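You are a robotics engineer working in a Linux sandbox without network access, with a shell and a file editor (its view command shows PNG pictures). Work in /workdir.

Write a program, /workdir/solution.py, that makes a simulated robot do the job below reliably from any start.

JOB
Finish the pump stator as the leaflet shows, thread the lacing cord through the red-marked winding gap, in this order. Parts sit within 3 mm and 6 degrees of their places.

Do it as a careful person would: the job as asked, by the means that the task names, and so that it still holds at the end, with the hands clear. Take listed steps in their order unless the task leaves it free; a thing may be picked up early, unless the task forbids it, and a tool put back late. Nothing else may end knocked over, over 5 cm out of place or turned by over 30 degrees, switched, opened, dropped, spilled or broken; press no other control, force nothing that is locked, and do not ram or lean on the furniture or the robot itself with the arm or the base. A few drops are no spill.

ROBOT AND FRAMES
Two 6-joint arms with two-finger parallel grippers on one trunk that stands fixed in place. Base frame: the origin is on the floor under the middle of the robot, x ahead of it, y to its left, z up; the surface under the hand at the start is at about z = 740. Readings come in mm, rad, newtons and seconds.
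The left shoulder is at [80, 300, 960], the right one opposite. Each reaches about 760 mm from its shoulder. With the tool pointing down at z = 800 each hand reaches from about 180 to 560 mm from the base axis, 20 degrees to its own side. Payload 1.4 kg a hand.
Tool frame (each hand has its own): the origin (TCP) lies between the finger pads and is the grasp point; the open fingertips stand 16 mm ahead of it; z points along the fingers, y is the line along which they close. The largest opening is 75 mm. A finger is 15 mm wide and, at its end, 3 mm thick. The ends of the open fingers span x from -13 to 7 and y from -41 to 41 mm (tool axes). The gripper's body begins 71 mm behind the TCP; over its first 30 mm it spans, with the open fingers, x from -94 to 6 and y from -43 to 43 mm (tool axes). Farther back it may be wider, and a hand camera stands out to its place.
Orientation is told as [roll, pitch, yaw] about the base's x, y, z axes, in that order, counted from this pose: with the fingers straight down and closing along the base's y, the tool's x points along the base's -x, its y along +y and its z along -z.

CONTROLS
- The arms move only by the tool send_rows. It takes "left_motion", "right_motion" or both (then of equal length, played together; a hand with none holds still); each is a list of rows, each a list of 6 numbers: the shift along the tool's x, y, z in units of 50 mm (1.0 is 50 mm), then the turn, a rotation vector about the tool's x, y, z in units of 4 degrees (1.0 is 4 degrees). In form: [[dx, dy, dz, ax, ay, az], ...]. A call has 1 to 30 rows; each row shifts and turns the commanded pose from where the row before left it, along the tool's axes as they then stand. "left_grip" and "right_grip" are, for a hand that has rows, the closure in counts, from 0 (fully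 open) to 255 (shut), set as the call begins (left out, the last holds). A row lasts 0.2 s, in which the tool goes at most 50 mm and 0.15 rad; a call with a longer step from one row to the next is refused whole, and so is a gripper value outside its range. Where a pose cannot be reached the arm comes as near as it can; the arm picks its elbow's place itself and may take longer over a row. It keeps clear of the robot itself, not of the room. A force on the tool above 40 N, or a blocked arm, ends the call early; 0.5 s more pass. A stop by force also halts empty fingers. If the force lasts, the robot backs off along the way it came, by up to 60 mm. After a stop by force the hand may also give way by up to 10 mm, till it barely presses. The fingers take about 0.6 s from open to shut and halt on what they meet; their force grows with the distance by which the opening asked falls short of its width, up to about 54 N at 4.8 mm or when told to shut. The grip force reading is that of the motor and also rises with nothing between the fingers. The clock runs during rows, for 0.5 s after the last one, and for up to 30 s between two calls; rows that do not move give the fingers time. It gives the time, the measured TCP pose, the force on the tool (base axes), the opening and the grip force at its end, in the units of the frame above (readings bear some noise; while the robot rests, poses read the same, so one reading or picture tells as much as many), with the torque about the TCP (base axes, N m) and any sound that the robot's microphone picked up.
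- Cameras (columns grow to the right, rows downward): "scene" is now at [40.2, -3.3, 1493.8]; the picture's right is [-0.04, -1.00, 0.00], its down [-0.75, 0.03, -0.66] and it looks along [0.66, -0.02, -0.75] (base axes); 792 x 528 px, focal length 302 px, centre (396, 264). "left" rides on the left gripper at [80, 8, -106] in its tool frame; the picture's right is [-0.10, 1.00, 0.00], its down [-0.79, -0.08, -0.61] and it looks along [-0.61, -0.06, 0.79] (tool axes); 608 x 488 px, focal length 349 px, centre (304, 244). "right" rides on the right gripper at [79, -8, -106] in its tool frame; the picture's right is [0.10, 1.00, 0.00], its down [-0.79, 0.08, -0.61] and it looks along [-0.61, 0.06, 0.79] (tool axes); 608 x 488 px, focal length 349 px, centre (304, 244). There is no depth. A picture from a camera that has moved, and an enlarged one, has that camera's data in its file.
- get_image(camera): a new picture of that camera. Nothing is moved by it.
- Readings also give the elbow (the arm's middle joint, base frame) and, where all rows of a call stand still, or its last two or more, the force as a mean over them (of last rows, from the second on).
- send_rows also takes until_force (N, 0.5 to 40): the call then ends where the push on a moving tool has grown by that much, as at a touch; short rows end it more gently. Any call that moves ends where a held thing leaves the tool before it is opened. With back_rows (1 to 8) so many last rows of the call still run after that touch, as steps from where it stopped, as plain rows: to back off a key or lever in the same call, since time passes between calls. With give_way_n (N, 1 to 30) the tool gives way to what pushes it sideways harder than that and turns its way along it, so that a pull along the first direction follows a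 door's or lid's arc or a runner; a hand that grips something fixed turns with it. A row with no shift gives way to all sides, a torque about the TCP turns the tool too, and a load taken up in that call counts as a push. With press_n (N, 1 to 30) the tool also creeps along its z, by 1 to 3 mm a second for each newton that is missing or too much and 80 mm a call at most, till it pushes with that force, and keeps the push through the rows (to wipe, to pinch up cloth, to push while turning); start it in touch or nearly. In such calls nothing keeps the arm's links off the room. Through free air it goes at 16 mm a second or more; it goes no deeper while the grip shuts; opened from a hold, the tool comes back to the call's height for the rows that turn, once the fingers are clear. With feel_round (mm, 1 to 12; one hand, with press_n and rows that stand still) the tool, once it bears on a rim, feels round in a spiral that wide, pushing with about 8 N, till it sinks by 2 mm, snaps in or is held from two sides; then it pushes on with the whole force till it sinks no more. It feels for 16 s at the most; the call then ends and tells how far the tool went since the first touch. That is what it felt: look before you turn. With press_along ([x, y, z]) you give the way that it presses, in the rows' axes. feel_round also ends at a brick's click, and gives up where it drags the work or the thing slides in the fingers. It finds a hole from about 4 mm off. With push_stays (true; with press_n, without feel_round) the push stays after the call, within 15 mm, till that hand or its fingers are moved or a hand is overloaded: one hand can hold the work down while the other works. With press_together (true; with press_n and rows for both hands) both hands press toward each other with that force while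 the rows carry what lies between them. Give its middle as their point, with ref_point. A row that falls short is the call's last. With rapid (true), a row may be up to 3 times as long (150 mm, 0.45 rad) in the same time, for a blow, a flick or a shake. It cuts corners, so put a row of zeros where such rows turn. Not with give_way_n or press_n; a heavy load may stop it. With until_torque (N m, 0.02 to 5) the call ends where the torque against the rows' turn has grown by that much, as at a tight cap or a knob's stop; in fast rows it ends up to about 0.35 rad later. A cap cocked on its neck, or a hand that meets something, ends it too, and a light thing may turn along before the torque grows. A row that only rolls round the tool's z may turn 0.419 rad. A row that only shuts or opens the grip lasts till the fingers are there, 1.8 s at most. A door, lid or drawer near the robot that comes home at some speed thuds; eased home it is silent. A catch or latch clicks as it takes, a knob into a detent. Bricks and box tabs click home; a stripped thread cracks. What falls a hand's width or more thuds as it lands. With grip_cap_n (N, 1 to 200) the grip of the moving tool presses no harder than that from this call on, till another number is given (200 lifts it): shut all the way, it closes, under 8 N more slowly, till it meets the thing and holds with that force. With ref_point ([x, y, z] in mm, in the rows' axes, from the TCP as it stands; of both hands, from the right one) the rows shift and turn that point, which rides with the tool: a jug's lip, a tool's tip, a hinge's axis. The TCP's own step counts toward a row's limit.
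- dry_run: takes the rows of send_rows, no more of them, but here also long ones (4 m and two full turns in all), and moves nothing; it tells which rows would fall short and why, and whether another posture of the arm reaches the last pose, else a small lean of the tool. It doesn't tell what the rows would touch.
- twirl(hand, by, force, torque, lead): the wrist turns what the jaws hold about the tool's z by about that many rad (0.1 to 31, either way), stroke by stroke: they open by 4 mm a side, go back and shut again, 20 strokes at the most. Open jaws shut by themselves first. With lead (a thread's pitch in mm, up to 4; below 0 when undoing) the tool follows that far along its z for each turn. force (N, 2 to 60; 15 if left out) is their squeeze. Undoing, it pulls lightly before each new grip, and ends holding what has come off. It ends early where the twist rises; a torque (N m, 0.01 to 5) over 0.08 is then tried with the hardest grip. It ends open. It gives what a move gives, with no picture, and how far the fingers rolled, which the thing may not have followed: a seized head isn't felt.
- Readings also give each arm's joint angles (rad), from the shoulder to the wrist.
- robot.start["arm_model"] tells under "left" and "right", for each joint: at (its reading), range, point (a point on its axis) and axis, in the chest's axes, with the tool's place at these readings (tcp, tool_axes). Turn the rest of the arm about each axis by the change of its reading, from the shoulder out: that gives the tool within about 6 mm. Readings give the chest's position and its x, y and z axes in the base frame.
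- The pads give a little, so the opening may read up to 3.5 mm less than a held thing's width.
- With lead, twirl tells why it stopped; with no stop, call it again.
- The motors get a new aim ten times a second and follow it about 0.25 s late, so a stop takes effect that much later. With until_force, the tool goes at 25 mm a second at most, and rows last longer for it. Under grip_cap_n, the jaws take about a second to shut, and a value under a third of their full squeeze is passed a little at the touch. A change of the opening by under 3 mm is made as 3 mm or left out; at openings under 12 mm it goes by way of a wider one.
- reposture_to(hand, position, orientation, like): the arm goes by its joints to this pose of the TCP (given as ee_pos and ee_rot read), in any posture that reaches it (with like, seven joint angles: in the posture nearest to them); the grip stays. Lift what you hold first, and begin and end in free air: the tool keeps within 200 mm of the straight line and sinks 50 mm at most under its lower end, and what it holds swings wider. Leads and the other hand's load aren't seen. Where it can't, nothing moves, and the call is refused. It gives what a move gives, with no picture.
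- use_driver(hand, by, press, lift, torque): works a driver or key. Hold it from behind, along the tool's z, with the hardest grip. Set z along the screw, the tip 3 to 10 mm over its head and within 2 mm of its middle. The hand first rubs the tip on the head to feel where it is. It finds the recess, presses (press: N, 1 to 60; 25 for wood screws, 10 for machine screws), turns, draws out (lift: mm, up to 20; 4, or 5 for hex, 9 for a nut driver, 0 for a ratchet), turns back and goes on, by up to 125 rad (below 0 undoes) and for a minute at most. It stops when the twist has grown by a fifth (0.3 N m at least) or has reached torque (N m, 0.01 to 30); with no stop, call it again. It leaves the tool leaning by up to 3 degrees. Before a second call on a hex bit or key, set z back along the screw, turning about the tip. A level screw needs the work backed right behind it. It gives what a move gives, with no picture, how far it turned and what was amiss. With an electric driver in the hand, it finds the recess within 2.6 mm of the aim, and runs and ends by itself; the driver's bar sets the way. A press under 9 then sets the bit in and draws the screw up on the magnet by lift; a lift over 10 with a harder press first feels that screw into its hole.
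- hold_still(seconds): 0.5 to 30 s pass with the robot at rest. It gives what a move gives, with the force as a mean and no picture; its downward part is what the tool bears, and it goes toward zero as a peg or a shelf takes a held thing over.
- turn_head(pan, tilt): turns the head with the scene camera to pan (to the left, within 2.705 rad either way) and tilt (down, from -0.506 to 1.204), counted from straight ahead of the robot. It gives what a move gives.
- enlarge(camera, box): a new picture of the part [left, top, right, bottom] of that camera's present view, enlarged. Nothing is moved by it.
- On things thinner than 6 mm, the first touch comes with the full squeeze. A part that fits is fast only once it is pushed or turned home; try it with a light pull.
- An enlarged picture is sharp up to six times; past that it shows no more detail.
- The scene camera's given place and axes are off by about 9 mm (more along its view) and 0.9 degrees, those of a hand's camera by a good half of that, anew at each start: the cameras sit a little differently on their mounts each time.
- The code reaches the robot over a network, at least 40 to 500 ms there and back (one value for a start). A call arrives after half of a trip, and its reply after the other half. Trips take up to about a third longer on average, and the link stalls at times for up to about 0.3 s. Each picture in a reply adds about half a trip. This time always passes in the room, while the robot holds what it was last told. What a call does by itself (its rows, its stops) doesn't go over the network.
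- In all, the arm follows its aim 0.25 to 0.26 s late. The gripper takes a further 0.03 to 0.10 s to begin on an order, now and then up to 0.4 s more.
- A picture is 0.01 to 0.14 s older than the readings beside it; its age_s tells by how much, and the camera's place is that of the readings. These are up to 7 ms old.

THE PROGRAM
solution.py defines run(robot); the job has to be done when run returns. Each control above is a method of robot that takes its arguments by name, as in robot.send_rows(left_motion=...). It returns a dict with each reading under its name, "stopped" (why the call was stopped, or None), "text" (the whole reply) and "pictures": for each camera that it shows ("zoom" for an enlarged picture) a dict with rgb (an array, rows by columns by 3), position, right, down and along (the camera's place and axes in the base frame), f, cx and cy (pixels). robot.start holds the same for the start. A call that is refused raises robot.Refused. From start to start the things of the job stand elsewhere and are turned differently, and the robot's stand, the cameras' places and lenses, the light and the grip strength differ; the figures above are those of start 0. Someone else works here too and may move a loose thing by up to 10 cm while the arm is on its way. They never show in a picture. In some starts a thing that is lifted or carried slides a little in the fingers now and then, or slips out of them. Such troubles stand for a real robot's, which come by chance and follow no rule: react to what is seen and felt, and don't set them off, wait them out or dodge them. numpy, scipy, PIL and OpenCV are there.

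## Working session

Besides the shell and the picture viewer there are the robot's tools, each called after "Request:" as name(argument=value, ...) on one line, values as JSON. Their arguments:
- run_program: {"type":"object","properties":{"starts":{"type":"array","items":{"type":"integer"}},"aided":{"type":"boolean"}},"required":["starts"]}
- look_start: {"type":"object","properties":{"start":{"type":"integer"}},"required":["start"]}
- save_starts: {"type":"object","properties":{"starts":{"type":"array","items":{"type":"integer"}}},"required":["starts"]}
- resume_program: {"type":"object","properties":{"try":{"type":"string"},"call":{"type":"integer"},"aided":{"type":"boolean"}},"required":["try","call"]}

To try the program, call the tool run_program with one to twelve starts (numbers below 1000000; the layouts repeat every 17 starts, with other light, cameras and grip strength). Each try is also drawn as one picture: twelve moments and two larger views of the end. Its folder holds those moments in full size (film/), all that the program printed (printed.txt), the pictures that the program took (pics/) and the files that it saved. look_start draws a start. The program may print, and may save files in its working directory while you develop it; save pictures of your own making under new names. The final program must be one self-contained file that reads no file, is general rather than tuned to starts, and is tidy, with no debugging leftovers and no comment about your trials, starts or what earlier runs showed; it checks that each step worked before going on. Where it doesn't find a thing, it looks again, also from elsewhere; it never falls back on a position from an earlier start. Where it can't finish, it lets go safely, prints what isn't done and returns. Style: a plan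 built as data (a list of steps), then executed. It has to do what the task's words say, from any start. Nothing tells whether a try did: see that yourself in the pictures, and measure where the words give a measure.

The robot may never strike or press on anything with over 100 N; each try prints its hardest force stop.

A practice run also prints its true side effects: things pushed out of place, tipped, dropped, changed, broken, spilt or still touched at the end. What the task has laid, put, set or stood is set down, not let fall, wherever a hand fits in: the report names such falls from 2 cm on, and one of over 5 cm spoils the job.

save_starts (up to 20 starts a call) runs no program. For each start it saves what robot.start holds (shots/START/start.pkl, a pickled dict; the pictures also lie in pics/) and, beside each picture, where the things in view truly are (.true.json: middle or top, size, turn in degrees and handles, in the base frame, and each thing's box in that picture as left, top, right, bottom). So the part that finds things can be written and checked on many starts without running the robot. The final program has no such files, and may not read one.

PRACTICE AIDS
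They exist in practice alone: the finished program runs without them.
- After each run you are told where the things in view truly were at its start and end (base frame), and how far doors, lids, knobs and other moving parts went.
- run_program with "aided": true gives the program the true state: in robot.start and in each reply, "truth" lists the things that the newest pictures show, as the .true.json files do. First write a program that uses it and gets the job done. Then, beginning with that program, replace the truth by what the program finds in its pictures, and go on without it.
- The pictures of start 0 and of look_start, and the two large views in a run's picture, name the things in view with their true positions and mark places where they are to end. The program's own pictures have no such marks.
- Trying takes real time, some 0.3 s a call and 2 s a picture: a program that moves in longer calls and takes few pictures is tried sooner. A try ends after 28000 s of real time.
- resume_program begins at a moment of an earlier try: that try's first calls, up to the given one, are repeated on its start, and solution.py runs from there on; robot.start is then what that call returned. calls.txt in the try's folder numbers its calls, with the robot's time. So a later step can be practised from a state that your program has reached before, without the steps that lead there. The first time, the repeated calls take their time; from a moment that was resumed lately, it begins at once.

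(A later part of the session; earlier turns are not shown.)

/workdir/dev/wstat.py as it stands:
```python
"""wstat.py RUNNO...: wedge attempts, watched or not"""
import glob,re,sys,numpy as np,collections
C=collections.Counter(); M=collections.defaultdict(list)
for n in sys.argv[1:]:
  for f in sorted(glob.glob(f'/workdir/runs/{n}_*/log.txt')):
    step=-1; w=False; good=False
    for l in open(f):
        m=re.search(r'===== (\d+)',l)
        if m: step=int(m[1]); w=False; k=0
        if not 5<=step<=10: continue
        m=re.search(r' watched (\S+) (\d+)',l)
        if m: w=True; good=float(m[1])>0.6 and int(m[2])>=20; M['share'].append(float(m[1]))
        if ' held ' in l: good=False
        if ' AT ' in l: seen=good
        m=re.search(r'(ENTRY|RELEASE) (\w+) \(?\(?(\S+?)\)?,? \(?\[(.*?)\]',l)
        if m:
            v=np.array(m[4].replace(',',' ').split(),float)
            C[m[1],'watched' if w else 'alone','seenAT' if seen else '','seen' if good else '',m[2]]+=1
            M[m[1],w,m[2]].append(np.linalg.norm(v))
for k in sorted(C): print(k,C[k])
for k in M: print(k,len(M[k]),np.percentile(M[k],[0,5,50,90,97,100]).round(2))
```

Request:
run_program(starts=[373,194,201,228,218,173,340,342,346,350], aided=true)

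```text
start 373: the program ran to its end; ended at 551 s after 360 calls; force stops 0; side effects: none; picture: runs/070_start373/film.png
truly, at the start (base frame, mm): slot wedge middle [446.0, 465.0, 779.0], turned -90.0 degrees; slot wedge middle [446.0, 429.0, 779.0], turned -90.0 degrees; slot wedge middle [446.0, 393.0, 779.0], turned -90.0 degrees; slot wedge middle [446.0, 357.0, 779.0], turned -90.0 degrees; slot wedge middle [446.0, 321.0, 779.0], turned -90.0 degrees; slot wedge middle [446.0, 285.0, 779.0], turned -90.0 degrees; phase separator middle [425.0, -100.0, 766.0], turned -90.0 degrees; phase separator middle [425.0, -148.0, 766.0], turned -90.0 degrees; phase separator middle [425.0, -196.0, 766.0], turned -90.0 degrees; red lead sleeve middle [425.0, -282.0, 782.0], turned -90.0 degrees; yellow lead sleeve middle [425.0, -319.0, 782.0], turned -90.0 degrees; blue lead sleeve middle [425.0, -245.0, 782.0], turned -90.0 degrees; lacing cord middle [406.0, 47.0, 772.0]; red-marked winding gap top [454.0, 104.0, 843.0], turned -45.0 degrees; lacing bodkin middle [443.0, -6.0, 742.0], turned -90.0 degrees; blue patch lead middle [500.0, 649.0, 743.0]
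truly, at the end (base frame, mm): slot wedge middle [532.0, 170.0, 813.0], turned -56.0 degrees; slot wedge middle [520.0, 183.0, 813.0], turned -34.0 degrees; slot wedge middle [539.0, 154.0, 813.0], turned -78.0 degrees; slot wedge middle [539.0, 137.0, 813.0], turned -101.0 degrees; slot wedge middle [520.0, 108.0, 813.0], turned -144.0 degrees; slot wedge middle [532.0, 120.0, 813.0], turned -124.0 degrees; phase separator middle [425.0, -100.0, 766.0], turned -90.0 degrees; phase separator middle [425.0, -148.0, 766.0], turned -90.0 degrees; phase separator middle [425.0, -196.0, 766.0], turned -90.0 degrees; red lead sleeve middle [425.0, -282.0, 782.0], turned -90.0 degrees; yellow lead sleeve middle [425.0, -319.0, 782.0], turned -90.0 degrees; blue lead sleeve middle [425.0, -245.0, 782.0], turned -90.0 degrees; lacing cord middle [406.0, 47.0, 772.0]; red-marked winding gap top [454.0, 104.0, 843.0], turned -45.0 degrees; lacing bodkin middle [443.0, -6.0, 742.0], turned -90.0 degrees; pump stator leaflet middle [758.0, 133.0, 873.0], turned -85.0 degrees

start 194: the program ran to its end; ended at 545 s after 324 calls; force stops 0; side effects: none; picture: runs/070_start194/film.png
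truly, at the start (base frame, mm): slot wedge middle [446.0, 465.0, 779.0], turned -90.0 degrees; slot wedge middle [446.0, 429.0, 779.0], turned -90.0 degrees; slot wedge middle [446.0, 393.0, 779.0], turned -90.0 degrees; slot wedge middle [446.0, 357.0, 779.0], turned -90.0 degrees; slot wedge middle [446.0, 321.0, 779.0], turned -90.0 degrees; slot wedge middle [446.0, 285.0, 779.0], turned -90.0 degrees; phase separator middle [425.0, -100.0, 766.0], turned -90.0 degrees; phase separator middle [425.0, -148.0, 766.0], turned -90.0 degrees; phase separator middle [425.0, -196.0, 766.0], turned -90.0 degrees; red lead sleeve middle [425.0, -282.0, 782.0], turned -90.0 degrees; yellow lead sleeve middle [425.0, -319.0, 782.0], turned -90.0 degrees; blue lead sleeve middle [425.0, -245.0, 782.0], turned -90.0 degrees; lacing cord middle [400.0, 45.0, 773.0]; red-marked winding gap top [454.0, 104.0, 843.0], turned -45.0 degrees; lacing bodkin middle [419.0, -19.0, 755.0], turned -89.0 degrees; pump stator leaflet middle [764.0, 241.0, 873.0], turned -82.0 degrees
truly, at the end (base frame, mm): slot wedge middle [532.0, 170.0, 813.0], turned -56.0 degrees; slot wedge middle [520.0, 182.0, 813.0], turned -33.0 degrees; slot wedge middle [539.0, 154.0, 813.0], turned -79.0 degrees; slot wedge middle [539.0, 137.0, 813.0], turned -102.0 degrees; slot wedge middle [532.0, 120.0, 813.0], turned -124.0 degrees; slot wedge middle [520.0, 108.0, 813.0], turned -146.0 degrees; phase separator middle [425.0, -100.0, 766.0], turned -90.0 degrees; phase separator middle [425.0, -148.0, 766.0], turned -90.0 degrees; phase separator middle [425.0, -196.0, 766.0], turned -90.0 degrees; lacing cord middle [400.0, 45.0, 773.0]; red-marked winding gap top [454.0, 104.0, 843.0], turned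 -45.0 degrees; lacing bodkin middle [419.0, -19.0, 755.0], turned -89.0 degrees; pump stator leaflet middle [764.0, 241.0, 873.0], turned -82.0 degrees

start 201: the program ran to its end; ended at 677 s after 379 calls; force stops 0; side effects: none; picture: runs/070_start201/film.png
truly, at the start (base frame, mm): slot wedge middle [546.0, 315.0, 779.0], turned -90.0 degrees; slot wedge middle [546.0, 279.0, 779.0], turned -90.0 degrees; slot wedge middle [546.0, 243.0, 779.0], turned -90.0 degrees; slot wedge middle [546.0, 207.0, 779.0], turned -90.0 degrees; slot wedge middle [546.0, 171.0, 779.0], turned -90.0 degrees; slot wedge middle [546.0, 135.0, 779.0], turned -90.0 degrees; phase separator middle [525.0, -250.0, 766.0], turned -90.0 degrees; phase separator middle [525.0, -298.0, 766.0], turned -90.0 degrees; phase separator middle [525.0, -346.0, 766.0], turned -90.0 degrees; red lead sleeve middle [525.0, -432.0, 782.0], turned -90.0 degrees; yellow lead sleeve middle [525.0, -469.0, 782.0], turned -90.0 degrees; lacing cord middle [503.0, -103.0, 772.0]; red-marked winding gap top [554.0, -46.0, 843.0], turned -45.0 degrees; lacing bodkin middle [533.0, -153.0, 755.0], turned -92.0 degrees; yellow patch lead middle [500.0, 499.0, 743.0]; blue patch lead middle [600.0, 499.0, 743.0]
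truly, at the end (base frame, mm): slot wedge middle [620.0, -42.0, 813.0], turned -147.0 degrees; slot wedge middle [632.0, -30.0, 813.0], turned -124.0 degrees; slot wedge middle [639.0, -14.0, 813.0], turned -102.0 degrees; slot wedge middle [639.0, 4.0, 813.0], turned -78.0 degrees; slot wedge middle [632.0, 20.0, 813.0], turned -58.0 degrees; slot wedge middle [620.0, 32.0, 813.0], turned -33.0 degrees; phase separator middle [525.0, -250.0, 766.0], turned -90.0 degrees; phase separator middle [525.0, -298.0, 766.0], turned -90.0 degrees; phase separator middle [525.0, -346.0, 766.0], turned -90.0 degrees; red lead sleeve middle [525.0, -432.0, 782.0], turned -90.0 degrees; yellow lead sleeve middle [525.0, -469.0, 782.0], turned -90.0 degrees; blue lead sleeve middle [525.0, -395.0, 782.0], turned -90.0 degrees; lacing cord middle [503.0, -103.0, 772.0]; red-marked winding gap top [554.0, -46.0, 843.0], turned -45.0 degrees; lacing bodkin middle [533.0, -153.0, 755.0], turned -92.0 degrees; pump stator leaflet middle [870.0, -50.0, 873.0], turned -101.0 degrees

start 228: the program ran to its end; ended at 537 s after 332 calls; force stops 0; side effects: none; picture: runs/070_start228/film.png
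truly, at the start (base frame, mm): slot wedge middle [446.0, 465.0, 779.0], turned -90.0 degrees; slot wedge middle [446.0, 429.0, 779.0], turned -90.0 degrees; slot wedge middle [446.0, 393.0, 779.0], turned -90.0 degrees; slot wedge middle [446.0, 357.0, 779.0], turned -90.0 degrees; slot wedge middle [446.0, 321.0, 779.0], turned -90.0 degrees; slot wedge middle [446.0, 285.0, 779.0], turned -90.0 degrees; phase separator middle [425.0, -100.0, 766.0], turned -90.0 degrees; phase separator middle [425.0, -148.0, 766.0], turned -90.0 degrees; phase separator middle [425.0, -196.0, 766.0], turned -90.0 degrees; red lead sleeve middle [425.0, -282.0, 782.0], turned -90.0 degrees; yellow lead sleeve middle [425.0, -319.0, 782.0], turned -90.0 degrees; blue lead sleeve middle [425.0, -245.0, 782.0], turned -90.0 degrees; lacing cord middle [400.0, 45.0, 773.0]; red-marked winding gap top [454.0, 104.0, 843.0], turned -45.0 degrees; lacing bodkin middle [419.0, -19.0, 755.0], turned -89.0 degrees; pump stator leaflet middle [764.0, 241.0, 873.0], turned -82.0 degrees
truly, at the end (base frame, mm): slot wedge middle [532.0, 170.0, 813.0], turned -56.0 degrees; slot wedge middle [520.0, 182.0, 813.0], turned -34.0 degrees; slot wedge middle [539.0, 154.0, 813.0], turned -77.0 degrees; slot wedge middle [539.0, 136.0, 813.0], turned -101.0 degrees; slot wedge middle [532.0, 120.0, 813.0], turned -123.0 degrees; slot wedge middle [520.0, 107.0, 813.0], turned -148.0 degrees; phase separator middle [425.0, -100.0, 766.0], turned -90.0 degrees; phase separator middle [425.0, -148.0, 766.0], turned -90.0 degrees; phase separator middle [425.0, -196.0, 766.0], turned -90.0 degrees; red lead sleeve middle [425.0, -282.0, 782.0], turned -90.0 degrees; yellow lead sleeve middle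 [425.0, -319.0, 782.0], turned -90.0 degrees; blue lead sleeve middle [425.0, -245.0, 782.0], turned -90.0 degrees; lacing cord middle [400.0, 45.0, 773.0]; red-marked winding gap top [454.0, 104.0, 843.0], turned -45.0 degrees; lacing bodkin middle [419.0, -19.0, 755.0], turned -89.0 degrees; pump stator leaflet middle [764.0, 241.0, 873.0], turned -82.0 degrees

start 218: the program ran to its end; ended at 627 s after 357 calls; force stops 0; side effects: none; picture: runs/070_start218/film.png
truly, at the start (base frame, mm): slot wedge middle [546.0, 315.0, 779.0], turned -90.0 degrees; slot wedge middle [546.0, 279.0, 779.0], turned -90.0 degrees; slot wedge middle [546.0, 243.0, 779.0], turned -90.0 degrees; slot wedge middle [546.0, 207.0, 779.0], turned -90.0 degrees; slot wedge middle [546.0, 171.0, 779.0], turned -90.0 degrees; slot wedge middle [546.0, 135.0, 779.0], turned -90.0 degrees; phase separator middle [525.0, -250.0, 766.0], turned -90.0 degrees; phase separator middle [525.0, -298.0, 766.0], turned -90.0 degrees; phase separator middle [525.0, -346.0, 766.0], turned -90.0 degrees; yellow lead sleeve middle [525.0, -469.0, 782.0], turned -90.0 degrees; lacing cord middle [503.0, -103.0, 772.0]; red-marked winding gap top [554.0, -46.0, 843.0], turned -45.0 degrees; lacing bodkin middle [533.0, -153.0, 755.0], turned -92.0 degrees; yellow patch lead middle [500.0, 499.0, 743.0]; blue patch lead middle [600.0, 499.0, 743.0]; blue plug middle [574.0, 610.0, 746.0], turned 0.0 degrees
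truly, at the end (base frame, mm): slot wedge middle [639.0, 3.0, 813.0], turned -79.0 degrees; slot wedge middle [632.0, 20.0, 813.0], turned -56.0 degrees; slot wedge middle [632.0, -30.0, 813.0], turned -124.0 degrees; slot wedge middle [639.0, -14.0, 813.0], turned -103.0 degrees; slot wedge middle [620.0, -42.0, 813.0], turned -148.0 degrees; slot wedge middle [620.0, 32.0, 813.0], turned -35.0 degrees; phase separator middle [525.0, -250.0, 766.0], turned -90.0 degrees; phase separator middle [525.0, -298.0, 766.0], turned -90.0 degrees; phase separator middle [525.0, -346.0, 766.0], turned -90.0 degrees; red lead sleeve middle [525.0, -432.0, 782.0], turned -90.0 degrees; yellow lead sleeve middle [525.0, -469.0, 782.0], turned -90.0 degrees; blue lead sleeve middle [525.0, -395.0, 782.0], turned -90.0 degrees; lacing cord middle [503.0, -103.0, 772.0]; red-marked winding gap top [554.0, -46.0, 843.0], turned -45.0 degrees; lacing bodkin middle [533.0, -153.0, 755.0], turned -92.0 degrees; pump stator leaflet middle [870.0, -50.0, 873.0], turned -101.0 degrees

start 173: the program ran to its end; ended at 703 s after 378 calls; force stops 0; side effects: none; picture: runs/070_start173/film.png
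truly, at the start (base frame, mm): slot wedge middle [546.0, 315.0, 779.0], turned -90.0 degrees; slot wedge middle [546.0, 279.0, 779.0], turned -90.0 degrees; slot wedge middle [546.0, 243.0, 779.0], turned -90.0 degrees; slot wedge middle [546.0, 207.0, 779.0], turned -90.0 degrees; slot wedge middle [546.0, 171.0, 779.0], turned -90.0 degrees; slot wedge middle [546.0, 135.0, 779.0], turned -90.0 degrees; phase separator middle [525.0, -250.0, 766.0], turned -90.0 degrees; phase separator middle [525.0, -298.0, 766.0], turned -90.0 degrees; phase separator middle [525.0, -346.0, 766.0], turned -90.0 degrees; red lead sleeve middle [525.0, -432.0, 782.0], turned -90.0 degrees; yellow lead sleeve middle [525.0, -469.0, 782.0], turned -90.0 degrees; blue lead sleeve middle [525.0, -395.0, 782.0], turned -90.0 degrees; lacing cord middle [503.0, -104.0, 772.0]; red-marked winding gap top [554.0, -46.0, 843.0], turned -45.0 degrees; yellow patch lead middle [500.0, 499.0, 743.0]; blue patch lead middle [600.0, 499.0, 743.0]
truly, at the end (base frame, mm): slot wedge middle [632.0, 20.0, 813.0], turned -56.0 degrees; slot wedge middle [620.0, -42.0, 813.0], turned -145.0 degrees; slot wedge middle [639.0, -14.0, 813.0], turned -102.0 degrees; slot wedge middle [639.0, 3.0, 813.0], turned -79.0 degrees; slot wedge middle [632.0, -30.0, 813.0], turned -122.0 degrees; slot wedge middle [620.0, 32.0, 813.0], turned -35.0 degrees; phase separator middle [525.0, -250.0, 766.0], turned -90.0 degrees; phase separator middle [525.0, -298.0, 766.0], turned -90.0 degrees; phase separator middle [525.0, -346.0, 766.0], turned -90.0 degrees; red lead sleeve middle [525.0, -432.0, 782.0], turned -90.0 degrees; yellow lead sleeve middle [525.0, -469.0, 782.0], turned -90.0 degrees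; blue lead sleeve middle [525.0, -395.0, 782.0], turned -90.0 degrees; lacing cord middle [503.0, -103.0, 772.0]; red-marked winding gap top [554.0, -46.0, 843.0], turned -45.0 degrees; lacing bodkin middle [539.0, -152.0, 746.0], turned -94.0 degrees; pump stator leaflet middle [849.0, 106.0, 873.0], turned -77.0 degrees

start 340: the program ran to its end; ended at 688 s after 424 calls; force stops 0; side effects: none; picture: runs/070_start340/film.png
truly, at the start (base frame, mm): slot wedge middle [546.0, 365.0, 779.0], turned -90.0 degrees; slot wedge middle [546.0, 329.0, 779.0], turned -90.0 degrees; slot wedge middle [546.0, 293.0, 779.0], turned -90.0 degrees; slot wedge middle [546.0, 257.0, 779.0], turned -90.0 degrees; slot wedge middle [546.0, 221.0, 779.0], turned -90.0 degrees; slot wedge middle [546.0, 185.0, 779.0], turned -90.0 degrees; phase separator middle [525.0, -200.0, 766.0], turned -90.0 degrees; phase separator middle [525.0, -248.0, 766.0], turned -90.0 degrees; phase separator middle [525.0, -296.0, 766.0], turned -90.0 degrees; blue lead sleeve middle [525.0, -345.0, 782.0], turned -90.0 degrees; lacing cord middle [500.0, -54.0, 772.0]; red-marked winding gap top [554.0, 4.0, 843.0], turned -45.0 degrees; lacing bodkin middle [517.0, -105.0, 755.0], turned -91.0 degrees; yellow patch lead middle [500.0, 549.0, 743.0]; blue patch lead middle [600.0, 549.0, 743.0]; blue plug middle [626.0, 660.0, 746.0], turned 0.0 degrees
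truly, at the end (base frame, mm): slot wedge middle [632.0, 20.0, 813.0], turned -124.0 degrees; slot wedge middle [639.0, 36.0, 813.0], turned -101.0 degrees; slot wedge middle [620.0, 8.0, 813.0], turned -147.0 degrees; slot wedge middle [632.0, 70.0, 813.0], turned -55.0 degrees; slot wedge middle [639.0, 54.0, 813.0], turned -78.0 degrees; slot wedge middle [620.0, 82.0, 813.0], turned -33.0 degrees; phase separator middle [525.0, -200.0, 766.0], turned -90.0 degrees; phase separator middle [525.0, -248.0, 766.0], turned -90.0 degrees; phase separator middle [525.0, -296.0, 766.0], turned -90.0 degrees; red lead sleeve middle [525.0, -382.0, 782.0], turned -90.0 degrees; yellow lead sleeve middle [525.0, -419.0, 782.0], turned -90.0 degrees; blue lead sleeve middle [525.0, -345.0, 782.0], turned -90.0 degrees; lacing cord middle [500.0, -54.0, 772.0]; red-marked winding gap top [554.0, 4.0, 843.0], turned -45.0 degrees; lacing bodkin middle [517.0, -105.0, 755.0], turned -91.0 degrees; pump stator leaflet middle [893.0, -47.0, 873.0], turned -84.0 degrees

start 342: the program ran to its end; ended at 509 s after 312 calls; force stops 0; side effects: none; picture: runs/070_start342/film.png
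truly, at the start (base frame, mm): slot wedge middle [496.0, 315.0, 779.0], turned -90.0 degrees; slot wedge middle [496.0, 279.0, 779.0], turned -90.0 degrees; slot wedge middle [496.0, 243.0, 779.0], turned -90.0 degrees; slot wedge middle [496.0, 207.0, 779.0], turned -90.0 degrees; slot wedge middle [496.0, 171.0, 779.0], turned -90.0 degrees; slot wedge middle [496.0, 135.0, 779.0], turned -90.0 degrees; phase separator middle [475.0, -250.0, 766.0], turned -90.0 degrees; phase separator middle [475.0, -298.0, 766.0], turned -90.0 degrees; phase separator middle [475.0, -346.0, 766.0], turned -90.0 degrees; red lead sleeve middle [475.0, -432.0, 782.0], turned -90.0 degrees; yellow lead sleeve middle [475.0, -469.0, 782.0], turned -90.0 degrees; blue lead sleeve middle [475.0, -395.0, 782.0], turned -90.0 degrees; lacing cord middle [453.0, -103.0, 772.0]; red-marked winding gap top [504.0, -46.0, 843.0], turned -45.0 degrees; lacing bodkin middle [481.0, -153.0, 755.0], turned -86.0 degrees; yellow patch lead middle [450.0, 499.0, 743.0]
truly, at the end (base frame, mm): slot wedge middle [582.0, -30.0, 813.0], turned -125.0 degrees; slot wedge middle [570.0, -42.0, 813.0], turned -146.0 degrees; slot wedge middle [589.0, -14.0, 813.0], turned -100.0 degrees; slot wedge middle [589.0, 4.0, 813.0], turned -79.0 degrees; slot wedge middle [582.0, 20.0, 813.0], turned -54.0 degrees; slot wedge middle [570.0, 32.0, 813.0], turned -36.0 degrees; phase separator middle [475.0, -250.0, 766.0], turned -90.0 degrees; phase separator middle [475.0, -298.0, 766.0], turned -90.0 degrees; phase separator middle [475.0, -346.0, 766.0], turned -90.0 degrees; red lead sleeve middle [475.0, -432.0, 782.0], turned -90.0 degrees; yellow lead sleeve middle [475.0, -469.0, 782.0],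 turned -90.0 degrees; blue lead sleeve middle [475.0, -395.0, 782.0], turned -90.0 degrees; lacing cord middle [453.0, -103.0, 772.0]; red-marked winding gap top [504.0, -46.0, 843.0], turned -45.0 degrees; lacing bodkin middle [481.0, -153.0, 755.0], turned -86.0 degrees; pump stator leaflet middle [843.0, -129.0, 873.0], turned -91.0 degrees

start 346: the program ran to its end; ended at 650 s after 404 calls; force stops 0; side effects: none; picture: runs/070_start346/film.png
truly, at the start (base frame, mm): slot wedge middle [496.0, 415.0, 779.0], turned -90.0 degrees; slot wedge middle [496.0, 379.0, 779.0], turned -90.0 degrees; slot wedge middle [496.0, 343.0, 779.0], turned -90.0 degrees; slot wedge middle [496.0, 307.0, 779.0], turned -90.0 degrees; slot wedge middle [496.0, 271.0, 779.0], turned -90.0 degrees; slot wedge middle [496.0, 235.0, 779.0], turned -90.0 degrees; phase separator middle [475.0, -150.0, 766.0], turned -90.0 degrees; phase separator middle [475.0, -198.0, 766.0], turned -90.0 degrees; phase separator middle [475.0, -246.0, 766.0], turned -90.0 degrees; red lead sleeve middle [475.0, -332.0, 782.0], turned -90.0 degrees; yellow lead sleeve middle [475.0, -369.0, 782.0], turned -90.0 degrees; blue lead sleeve middle [475.0, -295.0, 782.0], turned -90.0 degrees; lacing cord middle [451.0, -5.0, 772.0]; red-marked winding gap top [504.0, 54.0, 843.0], turned -45.0 degrees; yellow patch lead middle [450.0, 599.0, 743.0]; yellow plug middle [424.0, 710.0, 746.0], turned 0.0 degrees
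truly, at the end (base frame, mm): slot wedge middle [582.0, 70.0, 813.0], turned -125.0 degrees; slot wedge middle [589.0, 104.0, 813.0], turned -79.0 degrees; slot wedge middle [589.0, 86.0, 813.0], turned -103.0 degrees; slot wedge middle [582.0, 120.0, 813.0], turned -56.0 degrees; slot wedge middle [570.0, 58.0, 813.0], turned -147.0 degrees; slot wedge middle [570.0, 133.0, 813.0], turned -34.0 degrees; phase separator middle [475.0, -150.0, 766.0], turned -90.0 degrees; phase separator middle [475.0, -198.0, 766.0], turned -90.0 degrees; phase separator middle [475.0, -246.0, 766.0], turned -90.0 degrees; lacing cord middle [451.0, -5.0, 772.0]; red-marked winding gap top [504.0, 54.0, 843.0], turned -45.0 degrees; lacing bodkin middle [473.0, -70.0, 755.0], turned -85.0 degrees; pump stator leaflet middle [775.0, 102.0, 873.0], turned -73.0 degrees

start 350: the program ran to its end; ended at 514 s after 322 calls; force stops 0; side effects: none; picture: runs/070_start350/film.png
truly, at the start (base frame, mm): slot wedge middle [496.0, 265.0, 779.0], turned -90.0 degrees; slot wedge middle [496.0, 229.0, 779.0], turned -90.0 degrees; slot wedge middle [496.0, 193.0, 779.0], turned -90.0 degrees; slot wedge middle [496.0, 157.0, 779.0], turned -90.0 degrees; slot wedge middle [496.0, 121.0, 779.0], turned -90.0 degrees; slot wedge middle [496.0, 85.0, 779.0], turned -90.0 degrees; phase separator middle [475.0, -300.0, 766.0], turned -90.0 degrees; phase separator middle [475.0, -348.0, 766.0], turned -90.0 degrees; phase separator middle [475.0, -396.0, 766.0], turned -90.0 degrees; red lead sleeve middle [475.0, -482.0, 782.0], turned -90.0 degrees; yellow lead sleeve middle [475.0, -519.0, 782.0], turned -90.0 degrees; blue lead sleeve middle [475.0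, -445.0, 782.0], turned -90.0 degrees; lacing cord middle [451.0, -154.0, 772.0]; red-marked winding gap top [504.0, -96.0, 843.0], turned -45.0 degrees; lacing bodkin middle [475.0, -207.0, 755.0], turned -91.0 degrees; yellow patch lead middle [450.0, 449.0, 743.0]
truly, at the end (base frame, mm): slot wedge middle [570.0, -92.0, 813.0], turned -146.0 degrees; slot wedge middle [589.0, -64.0, 813.0], turned -101.0 degrees; slot wedge middle [582.0, -80.0, 813.0], turned -124.0 degrees; slot wedge middle [589.0, -46.0, 813.0], turned -77.0 degrees; slot wedge middle [582.0, -31.0, 813.0], turned -56.0 degrees; slot wedge middle [570.0, -18.0, 813.0], turned -33.0 degrees; phase separator middle [475.0, -300.0, 766.0], turned -90.0 degrees; phase separator middle [475.0, -396.0, 766.0], turned -90.0 degrees; red lead sleeve middle [475.0, -482.0, 782.0], turned -90.0 degrees; yellow lead sleeve middle [475.0, -519.0, 782.0], turned -90.0 degrees; blue lead sleeve middle [475.0, -445.0, 782.0], turned -90.0 degrees; lacing cord middle [451.0, -154.0, 772.0]; red-marked winding gap top [504.0, -96.0, 843.0], turned -45.0 degrees; lacing bodkin middle [475.0, -207.0, 755.0], turned -91.0 degrees; pump stator leaflet middle [815.0, -73.0, 873.0], turned -103.0 degrees
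```

```bash
cd /workdir/dev; ./py wstat.py 070 | head -60; ls ../runs | tail -15; du -sh /workdir
```

```text
('ENTRY', 'watched', '', '', 'True') 14
('ENTRY', 'watched', '', 'seen', 'False') 2
('ENTRY', 'watched', '', 'seen', 'True') 5
('ENTRY', 'watched', 'seenAT', '', 'False') 1
('ENTRY', 'watched', 'seenAT', '', 'True') 20
('ENTRY', 'watched', 'seenAT', 'seen', 'True') 21
('RELEASE', 'watched', '', '', 'True') 16
('RELEASE', 'watched', '', 'seen', 'True') 3
('RELEASE', 'watched', 'seenAT', '', 'True') 23
('RELEASE', 'watched', 'seenAT', 'seen', 'True') 18
share 403 [0.   0.44 0.66 0.87 0.98 1.  ]
('ENTRY', True, 'True') 60 [0.05 0.18 1.2  2.43 3.18 3.46]
('RELEASE', True, 'True') 60 [0.03 0.19 0.8  2.55 3.42 3.51]
('ENTRY', True, 'False') 3 [2.51 2.73 4.77 8.14 8.73 8.98]
067_start372
067_start373
067_start374
068_start373
069_start373
070_start173
070_start194
070_start201
070_start218
070_start228
070_start340
070_start342
070_start346
070_start350
070_start373
3.4G	/workdir
```

```bash
cd /workdir/dev; wc -l *.py | tail -40; cat work.py
```

```text
   238 eyes.py
    18 fake.py
    35 feas.py
    26 feas2.py
    28 fing.py
   114 geom.py
   326 grips.py
   353 hands.py
    10 heldan.py
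    31 heldtest.py
     9 hs.py
   101 job.py
    40 kin.py
   157 lace.py
     7 lf.py
    13 looks.py
     7 mo.py
    29 off.py
    38 old_grips.py
    74 old_work.py
     4 ov.py
     8 ovs.py
     8 pics.py
    14 probe.py
     8 psheet.py
    20 pushes.py
    37 reach.py
    34 rep173.py
    29 resid.py
   328 shapes.py
    17 sheet.py
    28 spot.py
     8 t_.py
    15 tally.py
    10 taps.py
   302 vision.py
   249 work.py
    21 wstat.py
    56 xl.py
  4143 total
from hands import *

# ---------------------------------------------------------------- putting parts in


class Fitter(Hands):
    def post(self, arm, tools, points, part, stay=True):
        """Send the other hand's camera to where it sees these points from the side while the arm's tool takes these poses."""
        watcher = arm.partner
        own = unit(points.mean(0) - (tools[0] @ arm.mount)[:3, 3])
        near = watcher.joints + self.chance.normal(0, 0.5 * (not stay), 6)

        def cost(sights, postures):
            return np.abs(postures - near).max(1) + 10 * np.maximum(np.abs(sights @ own) - 0.5, 0)

        others = [arm.joints_for(tool) for tool in tools] + [arm.joints]
        try:
            self.travel(watcher, self.vantage(watcher, points, part, cost, (15, 60), (220, 320), others, stay), insist=False)
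        except Unreachable:
            self.park(watcher)
        else:
            if not watcher.trimmed:
                self.sight_stator(self.photo(watcher, Z * 25, 200), 12)

    def watch(self, arm, point, span, part):
        """A picture of a part from an arm's camera that the stator has set right, or None."""
        local = apply(inv(arm.camera), point)
        if not (arm.trimmed and local[2] < 510 and (np.abs(local[:2]) < local[2] * arm.lens[1] / arm.lens[0] / 2).all()):
            return None
        view = self.photo(arm, point, span)
        self.sight_stator(view)
        return self.screen(view, part)

    def measure(self, arm, seat, span=125):
        """Set the held part's pose right by pictures of it with the stator."""
        part = arm.held
        part.T = arm.tool @ arm.in_hand
        point = (part.centre + seat.over(seat.T, seat.STROKE)[:3, 3]) / 2
        own = self.photo(arm, point, span)
        placed = self.sight_stator(own, 4 if arm.trimmed else 16)
        part.T = arm.tool @ arm.in_hand
        lever, snug = leverage(HERE, part.T[:3, 3]), self.slack(arm, self.SNUG)
        placed = self.DRIFT * (2 if arm.trimmed else 12) if placed is None else 4 * lever @ placed @ lever.T + self.DRIFT / 4
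        view = seat.watched and self.watch(arm.partner, point, span, part)
        held = self.fit_held(arm, own, not view or locate(part, [view], part.T, placed + 4 * snug).share < 0.7).covariance
        log("MEAS own", seat=seat, part=part)
        if view:
            self.compare(arm, view, placed, 4 * (snug if held is None else held), seat.offset(part.T)[0] > seat.STROKE + 8)
            log("MEAS both", seat=seat, part=part)

    def compare(self, arm, view, placed, held, in_the_open):
        """Correct the hand's place and the part's place in it, with these covariances, by the other hand's picture."""
        part = arm.held
        fit, slack = locate(part, [view], part.T, placed + held, 3), self.slack(arm, self.SLID)
        if fit.share < 0.75 and in_the_open:
            other = locate(part, [view], part.T, placed + slack, 12)
            log("  wide", fit.share, fit.merit, "->", other.share, other.merit, twist_to(part.T, other.T))
            if other.share > 0.8 and other.merit > fit.merit + 0.2:
                fit, held = other, slack
        miss = twist_to(part.T, fit.T)
        log("watched", fit.share, fit.count, miss, view=view, items=[(part, fit.T)])
        if fit.share > 0.6 and fit.count >= 20:
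            arm.trim(nudged(part.T, placed @ np.linalg.solve(placed + held, miss)) @ inv(part.T))
            arm.in_hand, part.T = inv(arm.tool) @ fit.T, fit.T
            if held is slack and (np.array(apart(arm.expected, arm.in_hand)) > (3, 5)).any():
                log("SLID by watcher")
                arm.keep(part, Hold(inv(arm.in_hand), arm.hold.width))

    def enter(self, arm, seat, chain):
        """Line the held part up with the seat's mouth and lead it in; True if the pictures show it inside."""
        def lead(lift):
            self.lead(arm, arm.in_hand, seat.over(chain.way, lift), -seat.out, 3, seat.FORCE)

        self.measure(arm, seat)
        lead(seat.STROKE + 4)
        for _ in range(6):
            self.measure(arm, seat)
            lift, miss = seat.offset(arm.held.T)
            log("AT", lift - seat.STROKE, miss)
            if np.linalg.norm(miss) < seat.PLAY:
                break
            arm.glide(shift(-0.8 * miss) @ seat.over(arm.aim, max(seat.STROKE + 5 - lift, 0)))
        checkpoint(self, "mouth")
        depth, arm.expected = min(seat.ENTRY, seat.STROKE - chain.lift), arm.in_hand
        lead(seat.STROKE - depth)
        self.measure(arm, seat)
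        lift, miss = seat.offset(arm.held.T)
        log("ENTRY", lift < seat.STROKE - depth / 2 and np.linalg.norm(miss) < seat.ASTRAY, lift - seat.STROKE, miss)
        if lift > seat.STROKE - depth / 2 or np.linalg.norm(miss) > seat.ASTRAY:
            return False
        self.lead(arm, arm.in_hand, seat.over(chain.way, chain.lift), -seat.out, 7, seat.FORCE + 2.5, 0.2)
        checkpoint(self, "release")
        self.measure(arm, seat)
        seat.released = max(seat.offset(arm.held.T)[0], 0)
        log("RELEASE", seat.released < min(seat.STROKE - 0.7 * depth, seat.DROP + 4), seat.offset(arm.held.T))
        return seat.released < min(seat.STROKE - 0.7 * depth, seat.DROP + 4)

    def insert(self, chain, seat):
        """Put the held part into its seat and let go; False if it has slid so that it needs another hold."""
        arm, hold = chain.links[0]
        part = arm.held
        tools = [seat.over(chain.way, lift) @ hold.T for lift in (seat.STROKE, chain.lift, seat.STROKE + self.APPROACH)]
        self.travel(arm, arm.joints_for(tools[-1]))
        points = np.vstack([apply(seat.over(chain.way, seat.STROKE + 4), part.spine(0, part.LENGTH * 0.6)),
                            apply(seat.T, part.spine(*part.SHOWN))])
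        checkpoint(self, "approach")
        for attempt in range(6):
            seat.watched = attempt >= seat.ALONE or self.inspect(arm).ends < 0.7
            if seat.watched:
                self.post(arm, tools, points, part, attempt % 2 == 0)
            self.measure(arm, seat, 200)
            if arm.hold is not hold:
                return False
            self.lead(arm, arm.in_hand, seat.over(chain.way, seat.STROKE + self.HOVER), -seat.out, 14, 8)
            seat.part, seat.arm, part.seated = part, arm, True
            if self.enter(arm, seat, chain):
                arm.let_go(5)
                arm.glide(seat.over(arm.aim, seat.RETREAT), 6)
                return True
            part.seated, seat.released = False, np.inf
            arm.glide(seat.over(arm.aim, seat.STROKE + 25 - min(seat.offset(part.T)[0], seat.STROKE - seat.ENTRY)), 5)
            arm.keep(part, arm.hold)
        raise Trouble(f"the {part.NAME} would not go in")

    def look_across(self, arm, seat):
        """Take a camera to where it sees a seat across the bore."""
        way = apply(turn(Z, self.chance.uniform(-25, 25)), unit(seat.T[:3, 3] * (1, 1, 0)))
        points = apply(seat.T, seat.part.spine(*seat.part.SHOWN))
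        with contextlib.suppress(Unreachable):
            self.travel(arm, self.vantage(arm, points, seat.part, lambda sights, _: -sights @ way, (25, 50), (170, 260),
                                          [arm.partner.joints]), insist=False)
            self.sight_stator(self.photo(arm, Z * 25, 200), 12)

    def examine(self, seat, lookers):
        """Find how the part has come to rest in its seat; where it doesn't show, these arms look from elsewhere in turn."""
        part = seat.part
        point = apply(seat.T, Z * np.mean(part.SHOWN))
        for looker in (None, *lookers):
            if looker:
                self.look_across(looker, seat)
            views = [self.watch(arm, point, 130, part) for arm in self.arms if looker or seat.watched or arm is seat.arm]
            T = seat.find([view for view in views if view])
            for view in filter(None, views):
                log("examine", view.arm.name, view=view, items=[(part, seat.T if T is None else T)])
            log_truth(part.NAME)
            if T is not None:
                part.T, part.seated, part.lost = T, True, False
                return
        part.seated = False
        raise Lost(part)

    def touching(self, arm, tool, way, part, T):
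        """Where the shut fingers, coming along this way toward a tool pose, first touch a part that stands at T."""
        balls, tool = arm.gripper.balls(0), shift(-way * 20) @ tool
        for _ in range(12):
            gap = min((part.distance(apply(inv(T) @ tool, balls[:, :3])) - balls[:, 3]).min(),
                      arm.gripper.distance(apply(inv(tool) @ T, part.spots), 0).min())
            if gap < 0.2:
                break
            tool = shift(way * gap) @ tool
        return tool

    def fingering(self, part, way, points, goal):
        """An arm and the two ends of a stroke of its shut fingers that pushes the part to the goal, near one of the points."""
        tools = []
        for heading, tilt, roll in itertools.product(range(0, 360, 15), range(0, 80, 8), range(-90, 91, 30)):
            axes = tool_axes(heading, tilt) @ turn(Z, roll)
            corners = apply(axes, Gripper.SHUT_TIP)
            leading = corners @ (way - Z / 2)
            tools += [shift(point - corners[leading > leading.max() - 2].mean(0)) @ axes for point in points]
        tools, options = np.array(tools), []
        for arm in self.arms:
            spares = np.min([arm.spare(shift(by) @ tools) for by in (Z * 35 - way * 5, way * 10)], 0)
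            for k in self.chance.permutation(np.flatnonzero(spares > 6))[:200]:
                if self.room_at(arm, tools[k], 0, part) > 0.5:
                    first = shift(-way * 5) @ self.touching(arm, tools[k], way, part, part.T)
                    last = self.touching(arm, tools[k], way, part, goal)
                    gap = min(self.room_at(arm, T, 0, part) for T in (shift(Z * 35) @ first, first, last))
                    spare = min(spares[k], arm.spare(last))
                    if gap > 0.5 and spare > 4:
                        cost = scarce(gap, 5, 16) + scarce(spare, 45, 60) + apart(first, tools[k])[0] / 2 + 3 * first[2, 2]
                        options.append((cost, len(options), arm, first, last))
        if not options:
            raise Trouble(f"no finger reaches the {part.NAME}")
        log("fingering", len(options), min(options)[0], min(options)[2].name, min(options)[3][:3, 1:].T, twist_to(*min(options)[3:]))
        return min(options)[2:]

    def nudge(self, seat, way, points, goal):
        """Push a seated part along this way, near one of these points, with the shut fingertips till it would stand at the goal."""
        part = seat.part
        arm, first, last = self.fingering(part, way, points, goal)
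        above = shift(Z * 35) @ first
        self.travel(arm, arm.joints_for(above), 0)
        self.post(arm, [first, last, above], self.exposed(part), part)
        for height in (35, 12, 0):
            self.settle(arm, shift(Z * height) @ first, 2.5 if height else 1.5)
            self.sight_stator(self.photo(arm, part.centre, 160), 12)
        self.lead(arm, HERE, last, way, 3, 8)
        log("nudged", twist_to(last, arm.tool), view=self.photo(arm.partner, part.centre, 100))
        arm.glide(shift(-way * 6) @ arm.aim, 3)
        arm.glide(shift(Z * 40) @ arm.aim, 6)

    def plan_for(self, seat):
        """The chain for the part in the hand, or for the handiest one; a hemmed-in part is first brought into the open."""
        holder = self.holder
        parts = [part for part in self.parts if isinstance(part, seat.kind) and (not part.seated or holder and holder.held is part)]
        for moves in range(5):
            if all(part.lost for part in parts):
                self.find(parts[0])
            known = [part for part in parts if not part.lost]
            chain = self.chain(seat, known, holder)
            part = chain.part if chain else known[0]
            lying = not (holder or part.racked or moves == 4)
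            if lying and isinstance(part, Bodkin) and (not chain or part.misses > 1):
                self.hoist(part)
            elif lying and chain and len(chain.links) > 1 and self.way_out(part) is not None:
                self.carry_out(chain, self.way_out(part))
            else:
                break
        if not chain:
            raise Trouble("no grip takes it there")
        return chain

    def place(self, seat):
        for _ in range(12):
            chain = self.plan_for(seat)
            if not chain.links[0][0].held:
                self.pick(chain)
            elif len(chain.links) > 1:
                self.hand_over(chain)
            elif self.insert(chain, seat):
                return
        raise Trouble("it keeps sliding in the fingers")

    def fit(self, seat):
        """Put a part into its seat and see that it sits right; one that was lost there is looked for there once more."""
        if seat.part and seat.part.lost and not self.holder:
            with contextlib.suppress(Lost):
                self.examine(seat, (seat.arm, seat.arm.partner))
        for _ in range(6):
            if self.holder or not (seat.part and seat.part.seated):
                self.place(seat)
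                checkpoint(self, "placed")
            self.examine(seat, (seat.arm.partner, seat.arm) * 2)
            push = seat.remedy(seat.part)
            if not push:
                return
            self.nudge(seat, *push)
        raise Trouble("it won't sit right")
```

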